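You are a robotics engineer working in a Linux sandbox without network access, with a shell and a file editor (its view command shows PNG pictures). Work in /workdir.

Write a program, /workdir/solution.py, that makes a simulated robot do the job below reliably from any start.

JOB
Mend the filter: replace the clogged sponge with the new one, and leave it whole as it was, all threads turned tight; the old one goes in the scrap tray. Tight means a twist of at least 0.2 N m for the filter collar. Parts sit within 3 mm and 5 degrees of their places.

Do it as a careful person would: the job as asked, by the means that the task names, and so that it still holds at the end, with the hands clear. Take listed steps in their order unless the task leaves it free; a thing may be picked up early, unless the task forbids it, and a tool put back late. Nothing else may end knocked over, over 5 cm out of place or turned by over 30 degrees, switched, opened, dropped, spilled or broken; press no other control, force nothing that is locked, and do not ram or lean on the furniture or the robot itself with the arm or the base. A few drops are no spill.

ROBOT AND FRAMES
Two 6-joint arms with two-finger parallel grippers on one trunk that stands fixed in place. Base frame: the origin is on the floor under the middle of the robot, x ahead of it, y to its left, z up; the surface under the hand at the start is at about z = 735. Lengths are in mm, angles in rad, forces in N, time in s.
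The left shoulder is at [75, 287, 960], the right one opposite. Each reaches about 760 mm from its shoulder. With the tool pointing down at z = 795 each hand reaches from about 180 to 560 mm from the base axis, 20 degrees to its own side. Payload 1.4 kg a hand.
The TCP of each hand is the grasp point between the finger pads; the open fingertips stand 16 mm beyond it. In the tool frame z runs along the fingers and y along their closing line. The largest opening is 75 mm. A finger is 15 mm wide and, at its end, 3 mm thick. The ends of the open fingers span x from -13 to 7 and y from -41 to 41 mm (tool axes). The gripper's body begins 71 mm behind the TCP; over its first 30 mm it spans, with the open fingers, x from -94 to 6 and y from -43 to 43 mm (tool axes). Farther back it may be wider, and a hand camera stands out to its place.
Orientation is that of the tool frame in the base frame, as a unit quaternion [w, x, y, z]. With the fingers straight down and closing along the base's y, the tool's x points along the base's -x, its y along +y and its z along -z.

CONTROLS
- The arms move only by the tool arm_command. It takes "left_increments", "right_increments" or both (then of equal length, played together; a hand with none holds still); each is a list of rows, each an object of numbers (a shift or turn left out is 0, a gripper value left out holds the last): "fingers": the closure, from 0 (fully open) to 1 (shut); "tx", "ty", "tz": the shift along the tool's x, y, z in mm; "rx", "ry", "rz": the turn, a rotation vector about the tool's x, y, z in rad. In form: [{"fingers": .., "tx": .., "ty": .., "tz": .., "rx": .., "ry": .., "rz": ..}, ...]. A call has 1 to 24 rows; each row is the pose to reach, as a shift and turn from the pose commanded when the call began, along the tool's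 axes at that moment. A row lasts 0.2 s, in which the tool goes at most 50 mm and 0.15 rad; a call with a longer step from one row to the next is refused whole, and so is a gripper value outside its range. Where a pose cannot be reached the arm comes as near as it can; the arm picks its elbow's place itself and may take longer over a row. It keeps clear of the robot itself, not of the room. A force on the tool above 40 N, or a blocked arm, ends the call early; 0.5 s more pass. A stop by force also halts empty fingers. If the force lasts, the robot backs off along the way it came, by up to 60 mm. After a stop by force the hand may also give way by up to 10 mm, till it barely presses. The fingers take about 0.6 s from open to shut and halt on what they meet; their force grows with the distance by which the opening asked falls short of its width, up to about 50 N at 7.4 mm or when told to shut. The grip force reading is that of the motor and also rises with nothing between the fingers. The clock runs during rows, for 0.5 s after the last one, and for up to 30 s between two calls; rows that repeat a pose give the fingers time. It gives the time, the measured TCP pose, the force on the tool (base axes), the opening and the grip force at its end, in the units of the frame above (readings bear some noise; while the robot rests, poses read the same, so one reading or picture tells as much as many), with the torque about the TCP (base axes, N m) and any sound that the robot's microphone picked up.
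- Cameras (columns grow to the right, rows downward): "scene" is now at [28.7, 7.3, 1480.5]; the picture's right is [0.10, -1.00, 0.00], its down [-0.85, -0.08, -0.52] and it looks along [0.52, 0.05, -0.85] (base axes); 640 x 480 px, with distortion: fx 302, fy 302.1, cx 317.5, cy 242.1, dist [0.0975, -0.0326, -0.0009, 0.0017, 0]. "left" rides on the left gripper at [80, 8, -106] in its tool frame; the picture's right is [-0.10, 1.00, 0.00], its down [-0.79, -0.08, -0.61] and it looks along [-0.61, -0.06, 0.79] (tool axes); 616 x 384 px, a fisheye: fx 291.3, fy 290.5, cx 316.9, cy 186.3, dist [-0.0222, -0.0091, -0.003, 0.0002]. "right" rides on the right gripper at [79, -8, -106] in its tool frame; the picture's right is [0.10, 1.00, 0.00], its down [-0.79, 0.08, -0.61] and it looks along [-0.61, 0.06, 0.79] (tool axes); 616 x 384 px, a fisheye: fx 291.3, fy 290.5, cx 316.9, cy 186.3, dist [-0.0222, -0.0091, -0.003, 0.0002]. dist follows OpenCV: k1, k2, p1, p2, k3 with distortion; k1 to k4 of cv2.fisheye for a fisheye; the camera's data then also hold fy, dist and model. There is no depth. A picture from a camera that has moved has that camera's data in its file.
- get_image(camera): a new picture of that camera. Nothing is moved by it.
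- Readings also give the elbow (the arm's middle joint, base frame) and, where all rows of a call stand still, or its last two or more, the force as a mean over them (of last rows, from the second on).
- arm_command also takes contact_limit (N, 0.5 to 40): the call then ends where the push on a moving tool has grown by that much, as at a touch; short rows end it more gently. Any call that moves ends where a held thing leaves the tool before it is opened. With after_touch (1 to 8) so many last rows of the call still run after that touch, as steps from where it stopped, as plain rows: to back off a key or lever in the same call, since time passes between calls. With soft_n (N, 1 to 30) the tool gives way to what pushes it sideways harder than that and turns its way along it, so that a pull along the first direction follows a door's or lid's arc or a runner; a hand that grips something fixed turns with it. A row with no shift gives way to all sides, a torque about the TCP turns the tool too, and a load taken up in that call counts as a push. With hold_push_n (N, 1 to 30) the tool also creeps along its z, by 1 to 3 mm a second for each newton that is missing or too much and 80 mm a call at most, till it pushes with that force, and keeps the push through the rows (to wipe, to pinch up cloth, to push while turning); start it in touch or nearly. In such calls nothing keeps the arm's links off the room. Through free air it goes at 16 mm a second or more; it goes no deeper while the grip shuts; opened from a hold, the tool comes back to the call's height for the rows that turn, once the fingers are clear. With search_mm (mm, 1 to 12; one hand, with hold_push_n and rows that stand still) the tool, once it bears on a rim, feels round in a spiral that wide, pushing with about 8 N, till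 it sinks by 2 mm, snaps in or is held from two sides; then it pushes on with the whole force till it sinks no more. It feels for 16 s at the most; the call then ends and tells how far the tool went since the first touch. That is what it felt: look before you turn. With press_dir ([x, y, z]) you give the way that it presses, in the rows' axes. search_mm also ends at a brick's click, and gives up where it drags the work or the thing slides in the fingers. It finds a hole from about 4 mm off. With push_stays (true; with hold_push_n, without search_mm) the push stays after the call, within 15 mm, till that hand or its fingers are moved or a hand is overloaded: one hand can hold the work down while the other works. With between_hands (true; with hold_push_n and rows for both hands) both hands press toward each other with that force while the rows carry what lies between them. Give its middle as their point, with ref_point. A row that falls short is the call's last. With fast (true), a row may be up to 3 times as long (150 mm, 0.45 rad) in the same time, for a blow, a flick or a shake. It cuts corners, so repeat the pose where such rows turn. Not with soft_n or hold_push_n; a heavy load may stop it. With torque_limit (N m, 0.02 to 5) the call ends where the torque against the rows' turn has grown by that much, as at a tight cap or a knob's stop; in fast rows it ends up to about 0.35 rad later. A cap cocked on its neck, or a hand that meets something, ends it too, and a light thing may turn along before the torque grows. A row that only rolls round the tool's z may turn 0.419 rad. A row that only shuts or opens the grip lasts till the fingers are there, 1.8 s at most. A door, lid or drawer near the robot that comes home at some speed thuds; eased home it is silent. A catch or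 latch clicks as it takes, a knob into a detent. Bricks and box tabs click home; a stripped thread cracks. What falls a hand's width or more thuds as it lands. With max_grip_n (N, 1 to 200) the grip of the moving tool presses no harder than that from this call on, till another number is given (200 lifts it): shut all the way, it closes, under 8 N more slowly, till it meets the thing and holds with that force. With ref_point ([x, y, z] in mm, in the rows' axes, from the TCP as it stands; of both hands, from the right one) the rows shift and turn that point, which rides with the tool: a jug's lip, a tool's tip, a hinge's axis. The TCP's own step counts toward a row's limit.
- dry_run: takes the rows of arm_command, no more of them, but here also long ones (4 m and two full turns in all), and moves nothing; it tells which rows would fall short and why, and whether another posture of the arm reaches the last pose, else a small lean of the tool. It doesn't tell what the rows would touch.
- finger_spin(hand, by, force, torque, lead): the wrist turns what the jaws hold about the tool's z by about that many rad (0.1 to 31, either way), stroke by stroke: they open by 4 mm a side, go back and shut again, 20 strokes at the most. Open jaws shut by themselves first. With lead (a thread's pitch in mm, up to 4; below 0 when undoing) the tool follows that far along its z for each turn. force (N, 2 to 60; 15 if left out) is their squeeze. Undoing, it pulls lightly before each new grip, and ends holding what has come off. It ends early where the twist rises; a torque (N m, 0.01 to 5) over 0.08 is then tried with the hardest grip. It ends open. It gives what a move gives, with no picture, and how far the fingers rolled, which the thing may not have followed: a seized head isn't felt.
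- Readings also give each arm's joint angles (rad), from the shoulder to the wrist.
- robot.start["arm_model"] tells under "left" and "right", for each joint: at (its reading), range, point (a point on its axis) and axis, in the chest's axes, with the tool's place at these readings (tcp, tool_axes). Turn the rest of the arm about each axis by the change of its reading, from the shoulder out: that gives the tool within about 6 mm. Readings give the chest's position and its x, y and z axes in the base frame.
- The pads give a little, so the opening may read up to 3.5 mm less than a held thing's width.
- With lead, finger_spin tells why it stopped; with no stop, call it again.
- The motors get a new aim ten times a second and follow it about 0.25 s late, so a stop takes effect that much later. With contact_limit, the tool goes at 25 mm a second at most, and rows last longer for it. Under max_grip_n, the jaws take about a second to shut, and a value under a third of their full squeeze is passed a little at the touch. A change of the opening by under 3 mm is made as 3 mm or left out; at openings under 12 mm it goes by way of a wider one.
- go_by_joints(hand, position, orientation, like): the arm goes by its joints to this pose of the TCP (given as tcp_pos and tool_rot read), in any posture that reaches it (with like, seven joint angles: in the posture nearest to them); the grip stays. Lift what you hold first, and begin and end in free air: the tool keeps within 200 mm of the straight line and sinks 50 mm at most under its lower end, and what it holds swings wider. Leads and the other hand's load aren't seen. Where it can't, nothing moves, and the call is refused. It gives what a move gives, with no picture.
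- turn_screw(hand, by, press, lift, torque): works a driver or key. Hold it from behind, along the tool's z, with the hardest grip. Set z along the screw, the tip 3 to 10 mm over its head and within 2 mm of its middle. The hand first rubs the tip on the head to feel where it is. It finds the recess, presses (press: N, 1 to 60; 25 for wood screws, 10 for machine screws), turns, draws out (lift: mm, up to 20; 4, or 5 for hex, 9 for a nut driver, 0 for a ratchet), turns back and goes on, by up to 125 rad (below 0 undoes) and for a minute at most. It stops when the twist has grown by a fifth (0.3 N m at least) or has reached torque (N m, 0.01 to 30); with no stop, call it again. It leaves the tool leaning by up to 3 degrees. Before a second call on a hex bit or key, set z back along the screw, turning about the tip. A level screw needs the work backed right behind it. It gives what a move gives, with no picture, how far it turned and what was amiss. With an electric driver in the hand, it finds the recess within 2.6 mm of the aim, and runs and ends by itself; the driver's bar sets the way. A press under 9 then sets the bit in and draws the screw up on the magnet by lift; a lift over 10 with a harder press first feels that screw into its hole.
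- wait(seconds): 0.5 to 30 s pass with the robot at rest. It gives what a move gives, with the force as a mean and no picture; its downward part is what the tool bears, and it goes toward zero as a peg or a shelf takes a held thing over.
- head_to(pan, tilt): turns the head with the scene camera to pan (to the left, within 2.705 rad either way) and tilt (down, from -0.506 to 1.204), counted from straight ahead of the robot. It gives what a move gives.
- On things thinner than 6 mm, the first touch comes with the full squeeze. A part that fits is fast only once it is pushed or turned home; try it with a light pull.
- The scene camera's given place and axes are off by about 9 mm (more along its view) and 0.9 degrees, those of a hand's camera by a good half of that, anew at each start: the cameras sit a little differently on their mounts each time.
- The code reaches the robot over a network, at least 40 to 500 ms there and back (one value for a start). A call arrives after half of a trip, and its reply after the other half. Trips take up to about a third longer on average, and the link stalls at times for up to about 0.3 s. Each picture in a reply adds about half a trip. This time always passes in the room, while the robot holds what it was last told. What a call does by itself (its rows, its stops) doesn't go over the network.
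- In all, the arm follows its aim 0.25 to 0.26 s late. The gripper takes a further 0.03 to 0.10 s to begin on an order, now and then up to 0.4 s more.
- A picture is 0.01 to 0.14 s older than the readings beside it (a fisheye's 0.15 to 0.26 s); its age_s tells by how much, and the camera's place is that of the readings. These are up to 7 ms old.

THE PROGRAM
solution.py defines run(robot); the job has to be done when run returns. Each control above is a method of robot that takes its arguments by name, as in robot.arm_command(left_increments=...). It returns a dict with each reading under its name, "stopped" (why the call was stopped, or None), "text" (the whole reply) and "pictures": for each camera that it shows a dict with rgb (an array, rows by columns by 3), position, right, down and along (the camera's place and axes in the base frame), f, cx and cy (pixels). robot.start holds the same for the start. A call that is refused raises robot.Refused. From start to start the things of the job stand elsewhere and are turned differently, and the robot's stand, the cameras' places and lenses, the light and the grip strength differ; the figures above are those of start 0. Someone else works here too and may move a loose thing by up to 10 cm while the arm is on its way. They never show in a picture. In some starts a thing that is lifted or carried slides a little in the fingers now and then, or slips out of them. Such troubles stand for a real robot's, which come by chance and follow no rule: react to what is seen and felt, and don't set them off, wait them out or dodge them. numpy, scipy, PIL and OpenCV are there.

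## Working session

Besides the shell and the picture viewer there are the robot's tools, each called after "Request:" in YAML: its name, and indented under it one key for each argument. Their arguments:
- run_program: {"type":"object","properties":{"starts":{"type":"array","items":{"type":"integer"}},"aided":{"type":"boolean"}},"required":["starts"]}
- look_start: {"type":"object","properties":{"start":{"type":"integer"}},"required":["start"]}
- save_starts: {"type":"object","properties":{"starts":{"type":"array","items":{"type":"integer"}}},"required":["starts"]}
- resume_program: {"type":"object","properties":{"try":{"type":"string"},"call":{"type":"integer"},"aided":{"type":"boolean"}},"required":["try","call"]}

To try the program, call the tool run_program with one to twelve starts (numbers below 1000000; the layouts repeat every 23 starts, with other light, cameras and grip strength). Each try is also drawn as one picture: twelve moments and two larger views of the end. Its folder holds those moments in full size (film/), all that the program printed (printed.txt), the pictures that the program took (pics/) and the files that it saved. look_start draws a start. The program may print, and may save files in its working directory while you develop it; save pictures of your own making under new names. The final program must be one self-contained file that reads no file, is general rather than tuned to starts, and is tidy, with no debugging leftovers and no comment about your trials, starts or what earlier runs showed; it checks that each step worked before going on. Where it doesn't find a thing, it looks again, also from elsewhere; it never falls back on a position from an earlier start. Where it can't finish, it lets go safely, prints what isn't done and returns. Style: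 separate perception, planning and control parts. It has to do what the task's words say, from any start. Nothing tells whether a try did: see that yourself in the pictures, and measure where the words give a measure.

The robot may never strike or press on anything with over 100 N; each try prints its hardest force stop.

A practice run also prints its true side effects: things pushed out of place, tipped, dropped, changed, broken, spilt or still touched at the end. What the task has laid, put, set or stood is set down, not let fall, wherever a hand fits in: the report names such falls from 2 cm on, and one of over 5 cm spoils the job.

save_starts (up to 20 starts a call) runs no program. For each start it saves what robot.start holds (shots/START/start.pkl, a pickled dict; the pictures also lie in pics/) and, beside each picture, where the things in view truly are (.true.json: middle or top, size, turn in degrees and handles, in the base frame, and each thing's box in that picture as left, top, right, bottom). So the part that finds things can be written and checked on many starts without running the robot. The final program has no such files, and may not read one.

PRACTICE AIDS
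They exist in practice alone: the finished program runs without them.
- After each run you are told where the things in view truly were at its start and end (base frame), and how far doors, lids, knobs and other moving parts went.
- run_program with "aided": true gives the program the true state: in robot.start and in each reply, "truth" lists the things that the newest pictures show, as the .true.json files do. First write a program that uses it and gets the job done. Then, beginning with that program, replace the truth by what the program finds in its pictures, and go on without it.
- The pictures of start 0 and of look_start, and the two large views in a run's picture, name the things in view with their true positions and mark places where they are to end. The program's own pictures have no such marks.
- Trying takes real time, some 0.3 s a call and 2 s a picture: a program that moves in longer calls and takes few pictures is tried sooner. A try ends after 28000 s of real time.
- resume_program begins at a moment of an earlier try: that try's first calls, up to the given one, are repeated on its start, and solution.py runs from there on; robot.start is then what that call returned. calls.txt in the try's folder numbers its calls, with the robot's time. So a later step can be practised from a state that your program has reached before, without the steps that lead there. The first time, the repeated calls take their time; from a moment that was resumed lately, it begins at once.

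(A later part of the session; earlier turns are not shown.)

```bash
cd /workdir && cat src/g_handling.py
```

```text
# =============================================================================
# Control: looking, taking and setting down
# =============================================================================

WIDE_REACH = 135.0  # how far from its last place a thing is looked for at first
SOFT_SQUEEZE = 2.0  # N; any harder, and a sponge pinches the post
FIRST_SQUEEZE = 18.0  # N with which the fingers meet a loose hard part
DRIFT = 14.0  # a thing that shows this near its last place hasn't moved: the arm's reckoning has


class Handler:
    """What both arms can do with any part, with a look before and a check after."""

    def __init__(self, link):
        self.link, self.arms = link, link.arms
        self.scene = Scene()
        self.planner = Planner(self.scene, self.arms)

    # --- getting about ---

    def fold(self):
        for arm in self.arms:
            for goal in (np.r_[arm.q[0], REST[1:]], REST):
                arm.follow(np.linspace(arm.q, goal, int(np.abs(goal - arm.q).max() / 0.11) + 2)[1:], FULL_OPENING)

    def travel(self, arm, goal, opening=None):
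        arm.follow(self.planner.route(arm, goal, max(arm.opening, opening or 0.0)), opening)
        arm.lead = np.clip(arm.lead, -DEAD_BAND, DEAD_BAND)

    def travel_to(self, arm, tool, opening=None):
        q = self.planner.rate(arm, tool, arm.opening)[1]
        if arm.pose_at(q).gap(tool)[0] > 15:
            raise Trouble(f"the {arm.name} hand can't reach its pose")
        self.travel(arm, arm.kinematics.within_limits(q), opening)

    def rest(self, arm):
        if not arm.resting:
            self.travel(arm, REST, None if arm.load else FULL_OPENING)

    def make_way(self, arm):
        self.rest(self.planner.other(arm))

    # --- looking ---

    def survey(self):
        """Find the board and all on it."""
        scene, board = self.scene, None
        pan, tilt = self.link.readings["head pan, tilt"]
        for turned in (0.0, 0.5, -0.5):
            if turned:
                self.link.call("head_to", pan=pan + turned, tilt=tilt)
            view = View(self.link.picture("scene"))
            board = find_board(view)
            if board:
                break
        if board is None:
            raise Trouble("the work board isn't in sight")
        scene.place_board(board)
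        for thing in (scene.filter, scene.new_sponge):
            self.spot(view, thing)
        tray = find_tray(view, scene, scene.floor_points(10.0))[0]
        if tray:
            scene.place_tray(tray)

    def spot(self, view, thing):
        """Note where a thing shows in a picture from afar, if it does."""
        body = find_anywhere(view, self.scene, thing)
        if body:
            sight = body.middle - view.pose.p
            height = BOARD_Z + (body.height / 2 if body.pose.standing else body.radius)
            place = body.pose.shifted(sight * (height - body.middle[2]) / sight[2])
            thing.pose = Pose(level(place.p) + UP * BOARD_Z) if body.pose.standing else place
        return body is not None

    def occluders(self, arm, thing):
        other = self.planner.other(arm)
        return (self.scene.solids(thing, self.scene.tray)
                + ([Body(arm.load.shape, arm.load_pose)] if arm.load else [])
                + ([] if other.resting else [Spheres(other.spheres(other.q, other.opening))]))

    def sight(self, arm, thing, reach=10.0, touched=False, view=None):
        """Measure a thing's pose with a hand's camera. Returns the picture, or None if it doesn't show there."""
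        view = view or arm.view()
        others, shifts = self.occluders(arm, thing), plane_grid(reach, reach, 3.0 if reach < 40 else 5.0)
        shifts = shifts[self.scene.over_board(thing.middle + shifts, 50.0)]
        body = find_body(view, thing.shape, [thing.pose], shifts, others, 12.0 if reach > 12 else 5.0,
                         detail=thing.detail)
        if body is None and reach > 40:
            body = find_body(view, thing.shape, thing.resting_poses(thing.middle), shifts, others, detail=thing.detail)
        if body is None or abs(body.middle[2] - thing.middle[2]) > 45:
            return None
        if not body.pose.standing:
            thing.pose = body.pose
            return view
        first = not arm.sightings
        seen = arm.calibrate(body.pose, 0.008 if thing is self.scene.filter else 0.03, 1.5)
        pose = Pose(seen.apply(UP * body.seen_height) - UP * body.seen_height)
        error = level(thing.pose.p - pose.p)
        if not touched and thing.pose.standing and norm(error) < (2.8 * DRIFT if first else DRIFT):
            arm.shift, pose = arm.shift + error, pose.shifted(error)
        thing.pose = pose
        view.pose, view.gripper.pose = arm.tool * arm.mount, arm.tool
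        return view

    def resight(self, arm, thing, reach=10.0, touched=False):
        """Measure a thing's pose anew from nearby, looking further afield if it has gone."""
        view = arm.view()
        for width in (reach, WIDE_REACH):
            if self.sight(arm, thing, width, touched, view):
                return view
        raise Trouble(f"the {thing.name} isn't where it was")

    def look_at(self, arm, target, thing=None, anew=False):
        """Point a hand's camera at a target; with anew, from elsewhere than where it is."""
        self.make_way(arm)
        options = [(cost + 9 * (anew and np.abs(q - arm.q).max() < 0.6), q)
                   for cost, q in self.planner.viewpoints(arm, target, thing)]
        self.travel(arm, cheapest(options, "there is no place to look from"), None if arm.load else FULL_OPENING)

    def nearest_arm(self, target, thing=None):
        """The free arm that has the best view of a point."""
        return cheapest([(cost, arm) for arm in self.arms if not arm.load
                         for cost, _ in self.planner.viewpoints(arm, target, thing)], "there is no place to look from")

    def inspect(self, arm, thing):
        """Go and measure a thing. If it doesn't show near its last place from two sides, it counts as lost."""
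        for anew in (False, True):
            self.look_at(arm, thing.middle, thing, anew)
            view = self.sight(arm, thing, WIDE_REACH)
            if view:
                return view
        thing.pose = None
        raise Trouble(f"the {thing.name} can't be made out")

    def outlooks(self):
        """Pictures of the board: by the head's camera, then by the hands' from several places."""
        for arm in self.arms:
            self.rest(arm)
        yield View(self.link.picture("scene"))
        for x, y in ((-130, -150), (-130, 150), (-230, 0), (0, -230), (0, 230), (-250, -250), (-250, 250)):
            target = self.scene.board.apply((x, y, 20))
            try:
                arm = self.nearest_arm(target)
            except Trouble:
                continue
            self.look_at(arm, target)
            yield arm.view()

    def search(self, thing):
        if not any(self.spot(view, thing) for view in self.outlooks()):
            raise Trouble(f"the {thing.name} is nowhere in sight")

    def inspect_tray(self, arm):
        scene = self.scene
        if arm and scene.tray:
            self.look_at(arm, scene.tray.pose.p, scene.tray)
            if self.sight_tray(arm.view(), WIDE_REACH):
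                return
        scene.tray = None
        for view in self.outlooks():
            tray = find_tray(view, scene, scene.floor_points(10.0))[0]
            if tray:
                return scene.place_tray(tray)
        raise Trouble("the scrap tray is nowhere in sight")

    def sight_tray(self, view, reach):
        scene = self.scene
        tray = find_tray(view, scene, plane_grid(reach, reach, 10.0) + level(scene.tray.pose.p) + UP * BOARD_Z)[0]
        if tray:
            scene.place_tray(tray)
        return tray is not None

    # --- taking ---

    def reach_for(self, arm, part, frame, grip, opening, pinned=False):
        """Bring the open fingers round a part, following it if it has moved. Returns the part's frame.

        A part that is pinned down can't have gone, even if it doesn't show.
        """
        host, look = self.scene.host_of(part), self.sight if pinned else self.resight
        rise = (part.height if frame.standing else part.radius) + TIP_REACH + 18 - ((frame * grip).p - frame.p)[2]
        for _ in range(3):
            was = frame
            self.travel_to(arm, (frame * grip).shifted(UP * rise), opening)
            look(arm, host, 24.0)
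            frame = frame.laid_on(self.facing(part, frame))
            if frame.gap(was)[1] > 0.5 or frame.gap(was)[0] > 45:
                raise Trouble(f"the {part.name} was moved")
            if frame.gap(was)[0] < 15:
                break
        arm.move((frame * grip).shifted(UP * 14), 12.0)
        for _ in range(2):
            arm.settle(frame * grip, 1.5)
            if not self.sight(arm, host, 6.0, touched=True):
                break
            frame = frame.laid_on(self.facing(part, frame))
            if arm.tool.gap(frame * grip)[0] < 2.5:
                break
        return frame

    def facing(self, part, frame):
        """A part's pose, taken from the end that a frame starts at."""
        pose = self.scene.pose_of(part)
        if part.reversible and np.dot(pose.axis, frame.axis) < 0:
            return Pose.along(pose.apply(UP * part.height), -pose.axis)
        return pose

    def clasp(self, arm, part, width=None):
        """Close the fingers: on a sponge to its grip width, on a hard part with all their force."""
        if part.soft:
            arm.set_fingers(part.grip_width, SOFT_SQUEEZE)
            for _ in range(3):
                if arm.opening > part.grip_width + 0.2:
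                    self.link.call("wait", seconds=0.5)
            return
        if part is not self.scene.filter and part not in self.scene.filter.levels:
            with suppress(Stopped):
                arm.set_fingers(0.0, FIRST_SQUEEZE)
        try:
            arm.set_fingers(0.0)
        except Stopped:  # the jolt of the fingers can read as a push on the tool
            arm.set_fingers(0.0)
        if abs(arm.opening - (width or part.grip_width)) > 9:
            raise Trouble(f"the fingers missed the {part.name}")

    def hold(self, arm, part, frame):
        """Note that a hand now carries a part, which it took at frame."""
        in_tool = arm.tool.inverse() * frame
        axis = unit(in_tool.axis * (1, 0, 1))
        centred = Pose(in_tool.p * (1, 0, 1), np.column_stack([np.cross((0, 1, 0), axis), (0, 1, 0), axis]))
        self.scene.filter.remove(part)
        self.scene.carried.add(part)
        arm.load, arm.grip = part, centred.inverse()

    def unload(self, arm):
        arm.load.pose = arm.load_pose
        self.scene.carried.discard(arm.load)
        arm.load = arm.grip = None

    def still_holds(self, arm, view=None):
        """Whether a hand still has its part. Notes how far that has slid in the fingers."""
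        part = arm.load
        if not part.soft and arm.opening < part.grip_width - 12:
            return False
        view = view or arm.view()
        body = find_held(view, part, arm.load_pose, arm.opening)
        if body:
            self.hold(arm, part, body.pose)
        return body is not None or not part.soft or fills_fingers(view, part)

    def check_load(self, arm, view=None):
        if not self.still_holds(arm, view):
            raise Trouble(f"the {arm.load.name} slipped out of the fingers")

    def clear_post(self, arm):
        """Lift the carried part till it is well over the post."""
        for _ in range(3):
            short = self.scene.filter.pose.p[2] + POST_TOP + 14 - arm.load_pose.p[2]
            if short > 0:
                arm.move(arm.tool.shifted(UP * (short + 13)), 7.0)
            self.check_load(arm)
            if arm.load_pose.p[2] > self.scene.filter.pose.p[2] + POST_TOP + 12:
                return
        raise Trouble(f"the {arm.load.name} doesn't come off the post")

    def grasp(self, arm, part, frame, grip):
        """Close a hand on a part that is at about this frame. Returns the frame at which it was found."""
        self.make_way(arm)
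        frame = self.reach_for(arm, part, frame.laid_on(self.facing(part, frame)), grip, part.clear_width)
        self.clasp(arm, part)
        return frame

    def take(self, arm, part, grip, frame=None):
        """Pick a part up, from the board or off the post."""
        on_post = part in self.scene.filter.levels
        rise, ignore = self.planner.pick_arguments(part)
        frame = frame or cheapest(self.planner.stations(arm, self.scene.pose_of(part), grip, rise, ignore),
                                  f"the {part.name} is out of reach")
        self.hold(arm, part, self.grasp(arm, part, frame, grip))
        if on_post:
            return self.clear_post(arm)
        arm.retreat(UP * rise, 7.0)
        self.check_load(arm)

    def rearrange(self, part):
        """Stand up a part that lies, or move one to where it is easier to take."""
        arm, grip, frame, landing = self.planner.rearrangement(part)
        self.inspect(arm, self.scene.host_of(part))
        self.take(arm, part, grip, frame)
        self.set_down(arm, landing)
        self.resight(arm, part, 40.0, touched=True)

    def fetch(self, part, tilts):
        """Have a hand hold a part so that it can deliver it. Returns that arm and the frame to deliver it in."""
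        scene = self.scene
        for _ in range(7):
            arm = self.carrier(part)
            if arm:
                cost, frame = best_of(self.planner.deliveries(arm, part, arm.grip))
                if np.isfinite(cost):
                    return arm, frame
                self.park(arm)
            if scene.pose_of(part) is None:
                self.search(part)
            host, plan = scene.host_of(part), self.planner.transfer(part, tilts)
            arm = plan[0] if plan else self.nearest_arm(host.middle, host)
            self.inspect(arm, host)
            plan = self.planner.transfer(part, tilts)
            if plan is None:
                self.rearrange(part)
                continue
            if plan[0] is not arm:
                self.inspect(plan[0], host)
            self.take(plan[0], part, plan[1])
        raise Trouble(f"the {part.name} couldn't be picked up")

    def carrier(self, part):
        return next((arm for arm in self.arms if arm.load is part), None)

    # --- setting down ---

    def set_down(self, arm, frame, rise=35.0):
        """Leave the carried part at a frame on the board or in the tray, and draw the hand away."""
        part = arm.load
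        self.travel_to(arm, (frame * arm.grip).shifted(UP * rise))
        self.check_load(arm)
        arm.move((frame * arm.grip).shifted(UP * 14), 10.0)
        arm.move((frame * arm.grip).shifted(-UP * 5), 3.0)
        arm.relax()
        arm.set_fingers(part.clear_width)
        self.unload(arm)
        if frame.axis[2] > 0.5:
            part.pose = Pose(level(part.pose.p) + UP * min(frame.p[2], BOARD_Z + TRAY_FLOOR))
        top = max(part.pose.apply(UP * part.height)[2], BOARD_Z + 2 * part.radius)
        arm.retreat(UP * (top + TIP_REACH + 20 - arm.tool.p[2]))

    def park(self, arm):
        """Stand the carried part on a free place of the board."""
        part = arm.load
        self.make_way(arm)
        places = self.planner.parking(arm, part, arm.grip) or self.planner.landings(arm, part, arm.grip, True)
        self.set_down(arm, cheapest(places, f"there is no room for the {part.name}"))
        self.resight(arm, part, 24.0, touched=True)
```

```bash
cd /workdir && cat src/h_job.py
```

```text
# =============================================================================
# Control: the job
# =============================================================================

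ATTEMPTS = 6
HOLD_PUSH = 17.0  # N with which the foot is held down
TURN_PUSH = 18.0  # N with which the collar is pressed, so that the foot doesn't turn along
TIGHT = 0.33  # N m, as read with the wrist's own friction
STROKE_OPENING = 60.0
THREAD_TOP = 99.0  # the collar's height where its thread begins
THREAD_TURN = 3 * 2 * np.pi  # rad from the collar's seat to the top of its thread


class Job(Handler):
    """The steps of the job. Each starts from the state that things are in, so it can be tried again."""

    def __init__(self, link):
        super().__init__(link)
        self.home = None  # where the filter is kept while it is worked on
        self.failed_holds = []

    def run(self):
        steps = (("find the filter", self.find_filter),
                 ("take the lift tube off", self.remove_tube),
                 ("unscrew the collar", self.remove_collar),
                 ("put the clogged sponge in the scrap tray", self.scrap_old_sponge),
                 ("put the new sponge on", self.fit_new_sponge),
                 ("screw the collar on tight", self.fit_collar),
                 ("push the lift tube home", self.fit_tube))
        for number, (_, step) in enumerate(steps):
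            trouble = self.attempt(step)
            if trouble:
                print(f"Gave up because {trouble}. Not done: " + "; ".join(name for name, _ in steps[number:]) + ".")
                break
        self.attempt(self.free_hands)
        self.attempt(self.withdraw)

    def attempt(self, step):
        """Try a step till it works. Returns the last trouble if it never does."""
        trouble = None
        for arm in self.arms:
            arm.refused.clear()
        for _ in range(ATTEMPTS):
            try:
                if trouble:
                    self.recover()
                return step()
            except Trouble as error:
                trouble = error
        return trouble

    def recover(self):
        """Get the hands out of whatever they were doing, the upper one first, and find what has gone missing."""
        scene = self.scene
        busy = sorted((arm for arm in self.arms if not arm.resting), key=lambda arm: -arm.tool.p[2])
        for arm in busy:
            arm.relax()
        for arm in busy if scene.board else ():
            self.extricate(arm)
            if arm is not busy[-1]:
                self.rest(arm)
        for thing in (scene.filter, *scene.parts) if scene.board else ():
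            if thing.pose is None and thing not in scene.filter.levels:
                self.retrieve(thing)

    def extricate(self, arm):
        """Let go of anything that isn't being carried, and raise the hand higher than the filter."""
        part = arm.load
        if part and not self.still_holds(arm):
            self.unload(arm)
            part.pose = None
        if not arm.load and 5 < arm.opening < STROKE_OPENING:
            arm.set_fingers(min(FULL_OPENING, arm.opening + 20))
        lowest = arm.load_pose.p[2] if arm.load else arm.tool.p[2] - TIP_REACH
        rise = min(BOARD_Z + self.scene.filter.height + 15 - lowest, 100.0)
        if rise > 0:
            arm.retreat(UP * rise, 10.0)

    def retrieve(self, thing):
        """Find a thing that has gone missing. A part may be on the post."""
        scene = self.scene
        if thing is not scene.filter:
            view = self.inspect(self.nearest_arm(scene.filter.middle, scene.filter), scene.filter)
            height = find_level(view, scene, thing, thing.seat - 2, POST_TOP + 2)
            if height is not None:
                return scene.filter.add(thing, height)
        self.search(thing)

    def free_hands(self):
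        for arm in self.arms:
            if arm.load:
                self.park(arm)

    def withdraw(self):
        for arm in self.arms if self.scene.board else ():
            self.rest(arm)

    def ready_filter(self):
        """Bring the filter nearer if it stands too far off to be worked on."""
        foot = self.scene.filter
        if self.planner.overreach(foot.pose.p) <= 0:
            return
        self.free_hands()
        self.inspect(self.planner.removal()[0], foot)
        arm, grip, frame, way = self.planner.removal()
        height, width = foot.handle
        self.make_way(arm)
        self.reach_for(arm, foot, frame, grip, width + 30)
        self.clasp(arm, foot, width)
        down = arm.tool
        for offset, pace in ((UP * 16, 5.0), (UP * 16 + way, 7.0), (way - UP * 2, 3.0)):
            arm.move(down.shifted(offset), pace)
        arm.relax()
        arm.set_fingers(width + 30)
        foot.pose = foot.pose.shifted(level(arm.tool.p - down.p))
        arm.retreat(UP * (foot.height - height + TIP_REACH + 22))
        self.resight(arm, foot, 24.0, touched=True)

    # --- taking the filter apart ---

    def find_filter(self):
        self.fold()
        self.survey()
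        if self.scene.filter.pose is None:
            self.search(self.scene.filter)

    def remove_tube(self):
        tube = self.scene.tube
        if tube in self.scene.filter.levels:
            self.pull_tube()
        if self.carrier(tube):
            self.park(self.carrier(tube))

    def pull_tube(self):
        """One hand presses the foot down while the other tugs harder and harder."""
        scene, planner, tube = self.scene, self.planner, self.scene.tube
        nearest = self.nearest_arm(scene.filter.middle, scene.filter)
        self.inspect(nearest, scene.filter)
        self.ready_filter()
        self.inspect(planner.other(nearest), scene.filter)
        holder, hold, frame, grip = planner.tug(self.failed_holds)
        puller = planner.other(holder)
        self.failed_holds.append((holder, hold))
        self.make_way(holder)
        pressing = self.press_foot(holder, hold)
        frame = self.reach_for(puller, tube, frame.laid_on(scene.pose_of(tube)), grip, 45.0, pinned=True)
        self.clasp(puller, tube)
        gripped = puller.tool
        loose = self.tug(holder, pressing, puller)
        puller.relax()
        if loose:
            self.hold(puller, tube, puller.tool * gripped.inverse() * frame)
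        holder.relax()
        holder.retreat(UP * (35 if loose else 12) + 0.6 * level(holder.tool.p - scene.filter.pose.p))
        if not loose:
            puller.move(gripped.shifted(-UP * 2), 3.0)
            raise Trouble("the lift tube doesn't come off")
        self.clear_post(puller)

    def tug(self, holder, pressing, puller):
        """Pull in ever harder pulses, as long as the foot is held down. Returns whether the tube came off."""
        gripping, start = puller.q, puller.tool.p[2]
        self.link.sounds = ""
        with suppress(Stopped):
            for peak in (24, 30, 36, 42, 48):
                pulls = np.minimum([14, 25, 36, 48, 48, 48, 36, 25, 14], peak)
                pushes = np.maximum(0.8 * np.r_[pulls[1:], 14], HOLD_PUSH)
                self.link.play({puller: [gripping + puller.straining(UP * pull, gripping) for pull in pulls],
                                holder: [pressing + holder.straining(-UP * push, pressing) for push in pushes]})
                if "pop" in self.link.sounds or not self.presses_foot(holder):
                    break
                if puller.tool.p[2] - start > 20:
                    return True
        return "pop" in self.link.sounds

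    def presses_foot(self, arm):
        tip = self.scene.filter.pose.local(arm.tool.apply((0, 0, TIP_REACH)))
        return -5 < tip[2] - FOOT[0][2] < 7 and abs(norm(tip[:2]) - HOLD_RADIUS) < 9.5

    def press_foot(self, arm, hold):
        """Press the foot's disc down with the shut fingertips. Returns the joint angles at the touch."""
        foot = self.scene.filter
        away = unit(level(hold.apply((0, 0, TIP_REACH))))

        def over(out, up):
            return hold.shifted(foot.pose.p + away * out + UP * up)

        for widest, up, reach in ((60, 100, 30.0), (20, 50, 20.0)):
            was = foot.pose
            outs = [(self.planner.rate(arm, over(out, up), 0.0)[0] - out / 40, out) for out in range(0, widest + 1, 10)]
            self.travel_to(arm, over(cheapest(outs, "the foot is out of reach"), up), 0.0)
            self.resight(arm, foot, reach)
            if foot.pose.gap(was)[0] > 20:
                raise Trouble("the filter was moved")
        arm.settle(over(2, 20), 1.5)
        self.sight(arm, foot)
        arm.settle(over(0, 2), 1.5, 3.0)
        touch = arm.q
        arm.play([touch + arm.straining(-UP * push, touch) for push in HOLD_PUSH * np.array([0.3, 0.6, 0.9, 1, 1])])
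        if not self.presses_foot(arm):
            raise Trouble("the fingertips missed the foot")
        return touch

    def collar_frame(self, yaw):
        return Pose.upright(self.scene.pose_of(self.scene.collar).p, yaw)

    def sweep(self, arm, grip, start, end, pace, place=None):
        """Joint angles that swing the hand about the collar's axis, which glides to a place meanwhile."""
        here = (arm.tool * grip.inverse()).p
        shares = np.linspace(0, 1, int(abs(end - start) / pace) + 2)
        way = 0 * here if place is None else place - here
        return arm.trace(Pose.upright(here + share * way, start + share * (end - start)) * grip for share in shares)

    def grip_collar(self, arm, grip, yaw):
        """Grip the collar low on its rim, yet clear of the sponge."""
        collar = self.scene.collar
        lower = np.clip(self.scene.filter.levels[collar] - collar.seat - 2.5, 0, 2.5)
        for _ in range(3):
            arm.settle(self.collar_frame(yaw).raised(-lower) * grip, 1.8, 4.0)
            self.clasp(arm, collar)
            if arm.opening < 46:
                return
            arm.set_fingers(STROKE_OPENING)
            lower -= 1.5

    def stroke(self, arm, grip, start, end, push, limit=np.inf):
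        """Turn the gripped collar, pressing so that the foot keeps its hold on the board.

        With a limit (N m), the twist is read on the way, and the stroke ends once it has twice been over it.
        Returns whether that happened.
        """
        here = (arm.tool * grip.inverse()).p
        back = level(self.home - here)
        path = self.sweep(arm, grip, start, end, 0.11, here + back * min(1.0, 8 / (norm(back) + 1e-9)))
        rows, over = (len(path) if np.isinf(limit) else 8), 0
        for first in range(0, len(path) - 2, rows):
            arm.bear(path[first:first + rows + 1], -UP * push)
            over += arm.torque[2] > limit
            if over == 2:
                break
        arm.relax()
        return over == 2

    def swing_back(self, arm, grip, start, end):
        """Let the collar go and swing round it for the next stroke. Returns the collar's height."""
        scene = self.scene
        arm.set_fingers(STROKE_OPENING)
        here = (arm.tool * grip.inverse()).p
        scene.filter.pose = Pose(level(here) + UP * scene.filter.pose.p[2])
        arm.move(arm.tool.shifted(UP * 14))
        arm.follow(self.sweep(arm, grip, start, end, 0.125)[1:])
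        return self.measure(arm, scene.collar)

    def come_to_collar(self, clockwise):
        """Bring a hand over the collar. Returns the arm, its grip and the yaws at which strokes start and end."""
        scene = self.scene
        self.ready_filter()
        arm = self.planner.strokes(self.arms)[0]
        self.inspect(arm, scene.filter)
        _, grip, low, high = self.planner.strokes([arm])
        start, end = (high, low) if clockwise else (low, high)
        self.travel_to(arm, (self.collar_frame(start) * grip).shifted(UP * 45), STROKE_OPENING)
        self.resight(arm, scene.filter, 24.0)
        arm.move((self.collar_frame(start) * grip).shifted(UP * 14), 12.0)
        self.measure(arm, scene.collar)
        self.home = scene.filter.pose.p
        return arm, grip, start, end

    def remove_collar(self):
        collar = self.scene.collar
        if collar in self.scene.filter.levels:
            self.unscrew_collar()
        if self.carrier(collar):
            self.park(self.carrier(collar))

    def unscrew_collar(self):
        scene, collar = self.scene, self.scene.collar
        arm, grip, start, end = self.come_to_collar(clockwise=False)
        height, turned = scene.filter.levels[collar], 0.0
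        for _ in range(14):
            self.grip_collar(arm, grip, start)
            self.stroke(arm, grip, start, end, TURN_PUSH if height < collar.seat + 1.2 else 6.0)
            turned += end - start
            if turned > 1.07 * THREAD_TURN and height > collar.seat + 6 and not self.lifts_foot(arm, collar, grip):
                self.hold(arm, collar, arm.tool * grip.inverse())
                return self.clear_post(arm)
            height = self.swing_back(arm, grip, end, start)
        raise Trouble("the collar doesn't come loose")

    def lifts_foot(self, arm, part, grip):
        """Lift a gripped part a little, and see whether the foot comes along. If so, set it down again."""
        foot, down = self.scene.filter, arm.tool
        foot.pose = Pose(level((down * grip.inverse()).p) + UP * foot.pose.p[2])
        arm.move(down.shifted(UP * 13), 4.0)
        rest, held = foot.without(part), Body(part.shape, arm.tool * grip.inverse())
        body = find_body(arm.view(), rest.shape, [rest.pose, rest.pose.raised(10)], plane_grid(6, 6, 3.0), [held], 5.0)
        if body and body.pose.p[2] - foot.pose.p[2] < 0.5 * (arm.tool.p[2] - down.p[2]):
            return False
        arm.move(down, 3.0)
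        return True

    def scrap_old_sponge(self):
        scene, sponge = self.scene, self.scene.old_sponge
        if not scene.in_tray(sponge):
            if not self.carrier(sponge):
                self.ready_filter()
                self.inspect_tray(self.nearest_arm(scene.tray.pose.p, scene.tray) if scene.tray else None)
            arm, frame = self.fetch(sponge, SPONGE_TILTS)
            self.set_down(arm, frame, 45.0)
            self.resight(arm, sponge, 24.0, touched=True)
        arm = self.nearest_arm(sponge.middle, scene.tray)
        if not self.sight_tray(self.inspect(arm, sponge), 30.0):
            self.inspect_tray(arm)
        if not scene.in_tray(sponge):
            raise Trouble("the clogged sponge isn't in the scrap tray")

    # --- putting it together ---

    def thread_on(self, arm, frame, rim, goal):
        """Lower the carried part over the post, past the height of a rim that it may catch on, towards a goal.

        From then on the part counts as the filter's. Returns the grip by which the hand still has it.
        """
        foot = self.scene.filter

        def at(height, aside=0.0):
            return frame.laid_on(foot.pose.raised(height)).shifted(aside) * arm.grip

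        self.make_way(arm)
        for _ in range(3):
            was = foot.pose
            self.travel_to(arm, at(POST_TOP + 30))
            self.check_load(arm, self.resight(arm, foot, 24.0))
            if foot.pose.gap(was)[0] < 15:
                break
        for _ in range(3):
            arm.settle(at(POST_TOP + 5), 0.8)
            self.check_load(arm, self.resight(arm, foot, 6.0, touched=True))
            if norm(level(arm.load_pose.p - foot.pose.p)) < 1.0:
                break
        for radius in (0.0, 2.5, 4.0):
            if radius:
                spiral = [radius * np.sin(np.pi * share) ** 0.5 * heading(14 * share) for share in np.linspace(0, 1, 19)]
                arm.follow(arm.trace(at(rim - 7, aside) for aside in spiral))
            else:
                arm.move(at(max(rim - 10, goal)), 2.5)
            self.check_load(arm)
            if self.load_height(arm) < rim - 3.5:
                break
        else:
            raise Trouble(f"the {arm.load.name} catches on the post")
        if goal < rim - 10:
            arm.move(at(goal), 4.0)
            self.check_load(arm)
        part, grip = arm.load, arm.grip
        foot.add(part, max(self.load_height(arm), part.seat))
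        self.unload(arm)
        return grip

    def load_height(self, arm):
        return float(self.scene.filter.pose.local(arm.load_pose.p)[2])

    def measure(self, arm, part):
        """Look at the filter and note a part's height on it. The part is left out of the filter's own fit."""
        scene = self.scene
        scene.filter.remove(part)
        try:
            view = self.resight(arm, scene.filter, 15.0, touched=True)
        finally:
            part.pose = None
        height = find_level(view, scene, part, part.seat - 3, POST_TOP + 4)
        if height is None:
            raise Trouble(f"the {part.name} doesn't show on the post")
        scene.filter.add(part, height)
        return height

    def fit_new_sponge(self):
        scene, sponge = self.scene, self.scene.new_sponge
        if scene.filter.levels.get(sponge, np.inf) > sponge.seat + 5:
            self.ready_filter()
            arm, frame = self.fetch(sponge, SPONGE_TILTS)
            self.thread_on(arm, frame, NECK_TOP, sponge.seat - 5)
            arm.relax()
            arm.set_fingers(FULL_OPENING)
            arm.retreat(UP * 75)
            if self.measure(arm, sponge) > sponge.seat + 5:
                raise Trouble("the new sponge doesn't go down the post")
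        scene.filter.add(sponge, sponge.seat)

    def fit_collar(self):
        scene, collar = self.scene, self.scene.collar
        if collar in scene.filter.levels:
            arm, grip, start, end = self.come_to_collar(clockwise=True)
        else:
            self.ready_filter()
            arm, frame = self.fetch(collar, COLLAR_TILTS)
            end, start = cheapest(self.planner.sweeps(arm, arm.grip), "no hand can turn the collar")
            grip = self.thread_on(arm, frame, NECK_TOP, THREAD_TOP - 4)
            self.home = scene.filter.pose.p
            self.stroke(arm, grip, start, end, 5.0)
            self.swing_back(arm, grip, end, start)
            grip = grip_at(collar.grip_height, np.arcsin(grip.axis[0]))
        self.screw_down(arm, grip, start, end)
        arm.retreat(UP * 30)

    def screw_down(self, arm, grip, start, end):
        """Turn the collar down till it is on its seat and resists with more than the twist that is asked."""
        collar, seated = self.scene.collar, 0
        for _ in range(12):
            self.grip_collar(arm, grip, start)
            resists = self.stroke(arm, grip, start, end, TURN_PUSH + 3 * seated, TIGHT)
            height = self.swing_back(arm, grip, end, start)
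            if resists and height < collar.seat + 3.5:
                return self.scene.filter.add(collar, collar.seat)
            seated = min(seated + (height < collar.seat + 1.5), 3)
        raise Trouble("the collar doesn't come tight")

    def fit_tube(self):
        scene, tube = self.scene, self.scene.tube
        self.ready_filter()
        self.link.sounds = ""
        if tube in scene.filter.levels:
            options = [(cost, (arm, frame, grip)) for arm in self.arms for cost, frame, grip, _ in self.planner.pulls(arm)]
            arm, frame, grip = cheapest(options, "no hand can get at the lift tube")
            self.inspect(arm, scene.filter)
            self.grasp(arm, tube, frame, grip)
        else:
            arm, frame = self.fetch(tube, TUBE_TILTS)
            grip = self.thread_on(arm, frame, POST_TOP, POST_TOP - 10)
        if not (self.push_home(arm) or self.lifts_foot(arm, tube, grip)):
            self.hold(arm, tube, arm.tool * grip.inverse())
            raise Trouble("the lift tube doesn't hold")
        scene.filter.add(tube, tube.seat)
        arm.relax()
        arm.set_fingers(tube.clear_width)
        arm.retreat(UP * 55)
        if self.measure(arm, tube) > tube.seat + 3.5:
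            raise Trouble("the lift tube isn't home")

    def push_home(self, arm):
        """Push the gripped tube down harder and harder. Returns whether it was heard to snap in."""
        tube = self.scene.tube
        seated = arm.tool.shifted(UP * (tube.seat - self.scene.filter.levels[tube]))
        nearly = arm.trace([seated.shifted(UP * 3)])
        try:
            for push in (8, 14, 20, 26, 32, 38, 44):
                arm.bear(nearly * 3, -UP * push)
                if "snap" in self.link.sounds:
                    break
        except Stopped:
            arm.move(seated.shifted(-UP * 3), 4.0)
        arm.relax()
        return "snap" in self.link.sounds


def run(robot):
    Job(Link(robot)).run()
```

```bash
cd /workdir && ls runs | tail -14; cat sh.sh; cat harness.py; cat an20.py; cat v1.py; ls runs/024_start75 runs/024*75* 2>/dev/null | head -40
```

```text
022_start5
023_start5
024_start70
024_start72
024_start74
024_start75
024_start77
024_start79
024_start80
024_start83
024_start85
024_start87
024_start89
024_start90
#!/bin/bash
# usage: sh.sh run from to [pattern]
awk -F'[][ ]' -v a=$2 -v b=$3 '($2>=a && $2<=b) || !/^\[/' runs/$1/dbg.txt | grep -E "${4:-.}" | sed -E 's/ off\[[^]]*\]//; s/ +/ /g; s/\[ /[/g; s/, False, View|, True, View//; s/ tray\[.*//' | cut -c1-${W:-210}
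# ---- dev harness ----
import pickle,sys,time,traceback,os,types,base64,zlib,copy
np.set_printoptions(precision=1,suppress=True,linewidth=220)
_m=types.ModuleType('sol'); sys.modules['sol']=_m
for _k,_v in list(globals().items()):
    if isinstance(_v,type) and _v.__module__==Pose.__module__ and _v is not Pose: _v.__module__='sol'; setattr(_m,_k,_v)
Pose.__module__='sol'; _m.Pose=Pose
DBG=open(os.environ.get('DBGFILE','dbg.txt'),'w'); LOG=[]; DEPTH=[0]; JOB=[None]; SAVE=[True]; VIS=[]; RESUME=[None]; SNAPS={}; LAST={}
def now(): return JOB[0].link.readings['time'] if JOB[0] else 0
def say(*a): print(f'[{len(LOG)-1} {now():.0f}s]'+' '*DEPTH[0],*a,file=DBG,flush=True)
_call=Link.call
def call(self,control,**k):
    o=_call(self,control,**k)
    for c,p in o.get('pictures',{}).items():
        if SAVE[0] and control=='get_image':
            cv2.imwrite(f'im_{len(LOG):03d}.jpg',np.asarray(p['rgb'])[...,::-1],[cv2.IMWRITE_JPEG_QUALITY,95,cv2.IMWRITE_JPEG_SAMPLING_FACTOR,cv2.IMWRITE_JPEG_SAMPLING_FACTOR_444])
            LAST['pic']=len(LOG)
    LOG.append((control,k,{**o,'pictures':{c:{a:b for a,b in p.items() if a!='rgb'} for c,p in o.get('pictures',{}).items()}}))
    extra=[l for l in o['text'].split('\n') if l and not l.startswith(('left_','right_','time','chest','head pan','taken','left joints','right joints','stops so'))]
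    if extra: say('TEXT',extra)
    return o
Link.call=call
def tr(names=('filter foot','lift tube','filter collar','clogged sponge','new sponge')):
    return ' '.join(f"{t['name'].split()[t['name'][0] in 'fls']}{[int(x) for x in t['centre']]}y{t['yaw']:.0f}t{t['tilt']}".replace(' ','') for t in JOB[0].link.readings.get('truth',[]) if t['name'] in names)
TN={'filter':'filter foot','lift tube':'lift tube','collar':'filter collar','clogged sponge':'clogged sponge','new sponge':'new sponge'}
def fmt(x):
    if isinstance(x,Pose): return f'{x.p}/{np.degrees(x.axis[:2])}'
    if isinstance(x,(Arm,Part,Filter)): return x.name
    if isinstance(x,Body): return f'Body({fmt(x.pose)} m{x.match:.2f} q{x.quality:.2f})'
    if isinstance(x,float): return f'{x:.2f}'
    if isinstance(x,(tuple,)): return '('+', '.join(map(fmt,x))+')'
    if isinstance(x,(View,Box,Scene,list)) or callable(x): return type(x).__name__
    return str(x)
def state(a):
    r=a.link.readings
    return f"{a.name[0]} {a.tool.p} F{np.array(r[a.name+'_wrist_force'])} T{(100*a.torque).round().astype(int)} w{a.opening} g{r[a.name+'_grasp_force']}"
def traced(cls,name,before=True,after=None):
    if not hasattr(cls,name): return
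    f=getattr(cls,name)
    def g(self,*a,**k):
        head=name+'('+', '.join(map(fmt,a))+')'
        if before: say(head); DEPTH[0]+=1
        try: out=f(self,*a,**k)
        except Trouble as e:
            if not getattr(e,'said',0): say('TROUBLE in',name,':',e); e.said=1
            raise
        finally:
            if before: DEPTH[0]-=1
        if after: say('=',name if before else head,after(self,out,*a,**k))
        return out
    g.__name__=name
    setattr(cls,name,g)
def recorded(name,after=None):
    f=globals()[name]
    def g(view,*a,**k):
        if SAVE[0]: args=pickle.dumps((a,k))
        LAST['fit']=None; out=f(view,*a,**k)
        if SAVE[0]: VIS.append(dict(i=LAST['pic'],name=name,pose=view.pose,tool=view.gripper and view.gripper.pose,args=args,out=pickle.dumps(out),last=pickle.dumps(LAST['fit']),truth=JOB[0].link.readings.get('truth')))
        if after: after(out,view,*a,**k)
        return out
    globals()[name]=g
_fit=Body.fit
def fit(self,*a,**k):
    _fit(self,*a,**k); LAST['fit']=self; return self
Body.fit=fit
recorded('find_body',lambda b,*a,**k:LAST.update(body=b or LAST['fit']))
def _lv(h,view,scene,part,*a):
    b=LAST['fit']; say('level',part.name,fmt(h),b and f'm{b.match:.2f} q{b.quality:.2f} {scene.filter.pose.local(b.pose.p)}',tr((TN[part.name],'filter foot')))
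recorded('find_level',_lv)
recorded('find_tray',lambda o,*a:say('tray',fmt(o[0]),'%.2f'%o[1],tr(('scrap tray',))))
def _hd(b,view,part,pose,opening):
    f=JOB[0].scene.filter.pose; T={t['name']:np.array(t['centre']) for t in JOB[0].link.readings.get('truth',[]) if 'centre' in t}
    rel=f'rel{pose.apply(UP*part.height/2)-f.p} true{T[TN[part.name]]-T["filter foot"]+(0,0,61)}' if TN[part.name] in T and 'filter foot' in T else ''
    say('held',part.name,'w',opening,b and f'q{b.quality:.2f} {fmt(pose.inverse()*b.pose)}',rel,tr((TN[part.name],)))
recorded('find_held',_hd)
def after_sight(self,out,arm,thing,*a,**k):
    return f"{'ok' if out else 'MISSED'} {fmt(LAST['body'])} -> {thing.pose.p} sh{arm.shift[:2]} {tr((TN[thing.name],))}"
for n in 'find_filter remove_tube remove_collar scrap_old_sponge fit_new_sponge fit_collar fit_tube check_work withdraw recover retrieve search inspect inspect_tray rearrange take park pull_tube screw_down free_hands'.split(): traced(Job,n)
traced(Job,'sight',False,after_sight)
traced(Job,'spot',False,lambda s,o,v,t:f'{o} {fmt(LAST.get("body"))} -> {fmt(t.pose)}')
for n in 'press_foot set_down thread_on lifts_foot'.split(): traced(Job,n,True,lambda s,o,a,*r,**k:f'{fmt(o) if isinstance(o,(float,bool)) else ""} {state(a)} {tr()}')
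traced(Job,'load_height',False,lambda s,o,a:'%.1f '%o+state(a)+' '+tr(('filter foot',TN[a.load.name])))
traced(Job,'clasp',False,lambda s,o,a,*r,**k:state(a))
traced(Arm,'bear',False,lambda s,o,*r,**k:state(s)+' '+tr(('filter foot','filter collar','lift tube')))
traced(Arm,'settle',False,lambda s,o,p,*r,**k:'err %s %.3f'%(s.tool.p-p.p,s.tool.gap(p)[1]))
for n in ('tug','strokes','transfer','rearrangement','removal'): traced(Planner,n,False,lambda s,o,*r,**k:fmt(o))
_play=Link.play
def play(self,plans,*a,**k):
    _play(self,plans,*a,**k)
    if len(plans)>1: say('two',*[state(arm) for arm in plans],tr(('filter foot','lift tube')))
Link.play=play
_attempt=Job.attempt
def attempt(self,step):
    if RESUME[0]:
        if step.__name__!=RESUME[0]: return None
        RESUME[0]=None
    if SAVE[0]:
        link=self.link; keep=link.robot,link.readings,[a.finger_shots for a in self.arms]
        link.robot=None; link.readings={k:v for k,v in link.readings.items() if k!='pictures'}
        for a in self.arms: a.finger_shots=[None]*3
        SNAPS[step.__name__]=(len(LOG)-1,pickle.dumps(self)); link.robot,link.readings=keep[:2]
        for a,f in zip(self.arms,keep[2]): a.finger_shots=f
    return _attempt(self,step)
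Job.attempt=attempt
SNAP=None
def run(robot):
    LOG.append(('start',{},robot.start))
    try:
        if SNAP:
            RESUME[0],n,blob=SNAP; JOB[0]=pickle.loads(zlib.decompress(base64.b64decode(blob))); JOB[0].link.robot=robot; LOG.extend([LOG[0]]*n)
        else: JOB[0]=Job(Link(robot))
        JOB[0].run()
        if 'truth' in robot.start: JOB[0].link.picture('scene'); say('END',tr())
    except BaseException:
        say(traceback.format_exc()); raise
    finally:
        if SAVE[0]: pickle.dump(LOG,open('log.pkl','wb')); pickle.dump(VIS,open('vis.pkl','wb')); pickle.dump(SNAPS,open('snaps.pkl','wb'))
from v1 import *
# true board tone (by projecting board points) vs the balance, for all cameras of a set of runs
for d in sorted(sum((glob.glob(a) for a in sys.argv[1:]),[])):
    run=d.split('/')[1]; L,V=loadvis(run); out={}
    for v in V:
        if v['name']!='find_body' or not v['truth']: continue
        cam=L[v['i']][1]['camera']
        if len(out.get(cam,[]))>=6: continue
        view=mkview(run,L,v); logs=np.log(cv2.GaussianBlur(view.rgb,(0,0),0.7)+8.0)
        tone=np.dstack([logs[...,0]-logs[...,1],logs[...,2]-logs[...,1],logs[...,1]])
        T={t['name']:t for t in v['truth']}
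        if 'filter foot' not in T: continue
        c=np.r_[T['filter foot']['centre'][:2],744]
        P=c+np.array([r*heading(a) for r in (80,95) for a in np.arange(0,6.28,0.2)])
        px=view.project(P); ok=view.shows(px)&(view.sample(view.clear(),px[None])[0]>0.99)
        if ok.sum()<15: continue
        t=np.median(view.sample(tone,px[None])[0][ok],axis=0); bal=(tone-view.tone)[0,0]+(0.18,-0.32,0)
        out.setdefault(cam,[]).append(np.r_[t,(t-bal)[:2]])
    print(run,' | '.join(f"{c[0]} {np.median(o,0)[:3]} d{np.abs(np.array(o)[:,3:]).max(0)}" for c,o in sorted(out.items())))
import sys,types
from dev import *
m=types.ModuleType('sol'); sys.modules['sol']=m
for k,v in list(globals().items()):
    if isinstance(v,type): setattr(m,k,v)
def loadvis(run):
    L=loadlog('runs/'+run); V=pickle.load(open(f'runs/{run}/vis.pkl','rb'))
    return L,V
def mkview(run,L,v):
    n,k,o=L[v['i']]; c=k['camera']; p=dict(o['pictures'][c]); p['rgb']=np.array(Image.open(f'runs/{run}/im_{v["i"]:03d}.jpg'))
    last={}
    for j in range(v['i']+1): last.update(L[j][2])
    return View(p,v['pose'],Gripper(v['tool'],last[c+'_grip_width']) if v['tool'] is not None else None)
if __name__=='__main__':
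    out=[]
    for spec in sys.argv[1:]:
        run,idx=spec.split(':'); idx=list(map(int,idx.split(',')))
        L,V=loadvis(run)
        for v in V:
            if v['name']=='find_held' and v['i'] in idx:
                view=mkview(run,L,v); (part,pose,op),_=pickle.loads(v['args']); b=pickle.loads(v['out']) or pickle.loads(v['last'])
                a=Body(part.shape,pose); a.scale=b.scale
                pa=view.project(a.pose.apply(a.outline(view)[0]))
                out.append(draw(view,[b],extra=[pa],size=460))
    mont(out,cols=3)
runs/024_start75:
calls.txt
dbg.txt
film
film.png
im_005.jpg
im_007.jpg
im_010.jpg
im_012.jpg
im_014.jpg
im_017.jpg
im_023.jpg
im_027.jpg
im_034.jpg
im_037.jpg
im_043.jpg
im_045.jpg
im_047.jpg
im_049.jpg
im_060.jpg
im_070.jpg
im_080.jpg
im_090.jpg
im_100.jpg
im_110.jpg
im_117.jpg
im_119.jpg
im_121.jpg
im_127.jpg
im_129.jpg
im_131.jpg
im_133.jpg
im_137.jpg
im_140.jpg
im_142.jpg
im_148.jpg
im_150.jpg
im_153.jpg
im_155.jpg
im_157.jpg
```

```bash
cd /workdir && grep -n "scrap_old" runs/024_start75/dbg.txt | head; W=230 ./sh.sh 024_start75 128 200 | head -90
```

```text
81:[127 288s] scrap_old_sponge()
102:[150 355s]  TROUBLE in scrap_old_sponge : the clogged sponge isn't in the scrap tray
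104:[151 357s] scrap_old_sponge()
120:[162 385s] scrap_old_sponge()
124:[165 393s]  TROUBLE in scrap_old_sponge : the clogged sponge isn't in the scrap tray
126:[166 395s] scrap_old_sponge()
136:[171 406s] scrap_old_sponge()
140:[173 408s]  TROUBLE in scrap_old_sponge : the clogged sponge isn't in the scrap tray
142:[174 410s] scrap_old_sponge()
[129 295s] tray [207.7 382.8 744. ]/[0. 0.] 0.46
[129 295s] = transfer(clogged sponge, (0.25, 0.40, 0.10, 0.55, -0.05, 0.70, -0.20, 0.85)) (left, [-3.5 0. 36. ]/[5.7 0. ])
[129 295s] inspect(left, filter)
[131 308s] = sight(left, filter, 135.00) ok Body([243.9 152.5 744.6]/[-0.7 0.1] m0.80 q0.82) -> [241.3 155.9 744.3] sh[-1.8 2.2] foot[248,159,805]y-52t0
[131 308s] = transfer(clogged sponge, (0.25, 0.40, 0.10, 0.55, -0.05, 0.70, -0.20, 0.85)) (left, [-3.5 0. 36. ]/[5.7 0. ])
[131 308s] take(left, clogged sponge, [-3.5 0. 36. ]/[5.7 0. ])
[133 318s] = sight(left, filter, 24.00) ok Body([240.9 156.7 743.9]/[-0.4 0.5] m0.87 q0.83) -> [241.3 155.9 744. ] sh[-0.6 0.6] foot[248,159,805]y-52t0
[136 325s] = settle([239.7 159. 820. ]/[2.7 -5. ], 1.50) err [-0.6 1. 0.4] 0.006
[137 325s] = sight(left, filter, 6.00) ok Body([241. 155.6 744. ]/[-0.2 0.1] m0.86 q0.76) -> [240.7 155.7 744. ] sh[-0.6 0.6] foot[248,159,805]y-52t0
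[138 328s] TEXT ['stopped in row 2 (left hand): the held thing left the tool; the commanded pose is now the measured one']
[138 328s] = clasp(left, clogged sponge) l [238.9 159.8 820.4] F[-0.8 -0.2 0.9] T[2 -1 8] w54.9 g0.4
[140 333s] held clogged sponge w 54.9 q0.85 [-2.8 -0. -1.1]/[2.5 -1. ] rel[-0.1 0.3 173.6] true[-2. 2. 171.] clogged[246,162,915]y-47t1
[140 333s] set_down(left, [227.5 382.3 748. ]/[0. 0.], 45.00)
[142 338s] held clogged sponge w 54.9 q0.85 [0.2 0.2 -1.6]/[0.4 -1.6] rel[-19.2 225.4 72.2] true[-18. 223. 69.] clogged[230,383,813]y-28t2
[147 348s] = set_down l [218.3 382.4 839. ] F[-0.8 -0.1 -0.1] T[2 1 0] w74.8 g0.2 foot[248,160,805]y-52t0 new[481,189,769]y70t0 collar[407,82,752]y-39t0 tube[285,17,786]y-122t0 clogged[233,386,773]y-25t0
[148 348s] = sight(left, clogged sponge, 24.00) ok Body([224.5 386. 748.3]/[0.8 -1.9] m0.78 q0.79) -> [224.2 384.6 747.7] sh[-0.6 0.6] clogged[233,386,773]y-25t0
[148 348s] inspect(left, clogged sponge)
[150 355s] = sight(left, clogged sponge, 135.00) ok Body([224.8 388.3 747.3]/[0.7 -0.4] m0.75 q0.79) -> [224.2 384.6 745.7] sh[-0. -2.4] clogged[233,386,773]y-25t0
[150 355s] tray [197.7 347.8 744. ]/[0. 0.] 0.47
[150 355s] TROUBLE in scrap_old_sponge : the clogged sponge isn't in the scrap tray
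[150 355s] recover()
[151 357s] scrap_old_sponge()
[151 357s] inspect_tray(left)
[153 360s] tray [195.2 352.8 744. ]/[0. 0.] 0.40
[153 360s] = transfer(clogged sponge, (0.25, 0.40, 0.10, 0.55, -0.05, 0.70, -0.20, 0.85)) (left, [-3.5 0. 36. ]/[-11.4 -0. ])
[153 360s] inspect(left, clogged sponge)
[155 367s] = sight(left, clogged sponge, 135.00) ok Body([223.8 384.5 745.5]/[0.8 0. ] m0.71 q0.79) -> [224.2 384.6 744.9] sh[0.4 -2.1] clogged[233,386,773]y-25t0
[155 367s] = transfer(clogged sponge, (0.25, 0.40, 0.10, 0.55, -0.05, 0.70, -0.20, 0.85)) None
[155 367s] rearrange(clogged sponge)
[155 367s] = rearrangement(clogged sponge) (left, [-2. 0. 36.]/[24.9 0. ], [224.2 384.6 744.9]/[0. 0.], [369.7 216.4 744. ]/[0. 0.])
[155 367s] inspect(left, clogged sponge)
[157 373s] = sight(left, clogged sponge, 135.00) ok Body([223.6 383.8 745.2]/[0.8 0. ] m0.69 q0.79) -> [224.2 384.6 744.9] sh[0.7 -1.3] clogged[233,386,773]y-25t0
[157 373s] take(left, clogged sponge, [-2. 0. 36.]/[24.9 0. ], [224.2 384.6 744.9]/[0. 0.])
[159 379s] = sight(left, clogged sponge, 24.00) ok Body([202. 373.8 738. ]/[-0.5 1.7] m0.83 q0.67) -> [202.1 374.7 738.5] sh[0.7 -1.3] clogged[203,390,773]y-26t0
[160 381s] TEXT ["left hand out of reach, approached as far as the arm can: row 1 (row 1: the arm would meet the robot's body; short by 14.0 mm and 0.017 rad)"]
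[160 381s] TROUBLE in take : a pose was out of reach
[160 381s] recover()
[162 385s] scrap_old_sponge()
[162 385s] inspect(left, clogged sponge)
[165 393s] = sight(left, clogged sponge, 135.00) ok Body([192. 390.3 744.6]/[0.6 0.7] m0.75 q0.82) -> [192.5 390.7 744.5] sh[0.7 -1.3] clogged[203,390,773]y-26t0
[165 393s] tray [215.2 355.3 744. ]/[0. 0.] 0.45
[165 393s] TROUBLE in scrap_old_sponge : the clogged sponge isn't in the scrap tray
[165 393s] recover()
[166 395s] scrap_old_sponge()
[166 395s] inspect_tray(left)
[168 398s] tray [195.2 345.3 744. ]/[0. 0.] 0.42
[168 398s] = transfer(clogged sponge, (0.25, 0.40, 0.10, 0.55, -0.05, 0.70, -0.20, 0.85)) None
[168 398s] inspect(left, clogged sponge)
[170 402s] = sight(left, clogged sponge, 135.00) ok Body([191.8 390.2 745.1]/[0.8 0.4] m0.73 q0.80) -> [192.5 390.7 744.8] sh[0.9 -1. ] clogged[203,390,773]y-26t0
[170 402s] = transfer(clogged sponge, (0.25, 0.40, 0.10, 0.55, -0.05, 0.70, -0.20, 0.85)) None
[170 402s] rearrange(clogged sponge)
[170 402s] TROUBLE in rearrangement : no hand can get at the clogged sponge
[170 402s] recover()
[171 406s] scrap_old_sponge()
[171 406s] inspect(left, clogged sponge)
[173 408s] = sight(left, clogged sponge, 135.00) ok Body([191.5 390.2 744.6]/[0.6 0.2] m0.75 q0.82) -> [192.5 390.7 744.5] sh[1.4 -0.7] clogged[203,390,773]y-26t0
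[173 408s] tray [207.7 342.8 744. ]/[0. 0.] 0.55
[173 408s] TROUBLE in scrap_old_sponge : the clogged sponge isn't in the scrap tray
[173 408s] recover()
[174 410s] scrap_old_sponge()
[174 410s] inspect_tray(left)
[176 413s] tray [202.7 345.3 744. ]/[0. 0.] 0.33
[176 413s] = transfer(clogged sponge, (0.25, 0.40, 0.10, 0.55, -0.05, 0.70, -0.20, 0.85)) None
[176 413s] inspect(left, clogged sponge)
[178 418s] = sight(left, clogged sponge, 135.00) ok Body([192.6 390.9 744.2]/[0.6 0.7] m0.75 q0.82) -> [192.5 390.7 744.2] sh[0.9 -1.5] clogged[203,390,773]y-26t0
[178 418s] = transfer(clogged sponge, (0.25, 0.40, 0.10, 0.55, -0.05, 0.70, -0.20, 0.85)) None
[178 418s] rearrange(clogged sponge)
[178 418s] TROUBLE in rearrangement : no hand can get at the clogged sponge
[178 418s] free_hands()
[178 418s] withdraw()
[180 425s] END foot[248,160,805]y-52t0 new[481,189,769]y70t0 collar[407,82,752]y-39t0 tube[285,17,786]y-122t0 clogged[203,390,773]y-26t0
```

```bash
cd /workdir && cat mont.py; ./py mont.py 2 1.0 runs/024_start75/im_129.jpg runs/024_start75/im_150.jpg runs/024_start75/im_157.jpg runs/024_start75/im_159.jpg runs/024_start75/im_165.jpg runs/024_start75/im_173.jpg; cat runs/024_start75/printed.txt | head -20; sed -n 155,162p runs/024_start75/calls.txt | cut -c1-200
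```

```text
import sys
from PIL import Image, ImageDraw
def mont(files,out='tmp/m.png',cols=3,scale=1.0,crop=None,rot=False):
    ims=[]
    for f in files:
        im=Image.open(f).convert('RGB') if isinstance(f,str) else Image.fromarray(f)
        if crop: im=im.crop(crop)
        if rot: im=im.rotate(180)
        im=im.resize((int(im.width*scale),int(im.height*scale)),Image.LANCZOS)
        if isinstance(f,str): ImageDraw.Draw(im).text((3,3),f.split('/')[-1],fill=(255,255,0))
        ims.append(im)
    w=max(i.width for i in ims);h=max(i.height for i in ims)
    W=Image.new('RGB',(w*min(cols,len(ims)),h*((len(ims)+cols-1)//cols)))
    for i,im in enumerate(ims): W.paste(im,(w*(i%cols),h*(i//cols)))
    W.save(out)
if __name__=='__main__':
    mont(sys.argv[3:],cols=int(sys.argv[1]),scale=float(sys.argv[2]))
Gave up because no hand can get at the clogged sponge. Not done: put the clogged sponge in the scrap tray; put the new sponge on; screw the collar on tight; push the lift tube home.
155 367.0 s get_image
156 372.9 s arm_command
157 373.1 s get_image
158 378.9 s arm_command
159 379.2 s get_image
160 380.6 s arm_command
161 381.7 s arm_command
162 384.7 s arm_command
```

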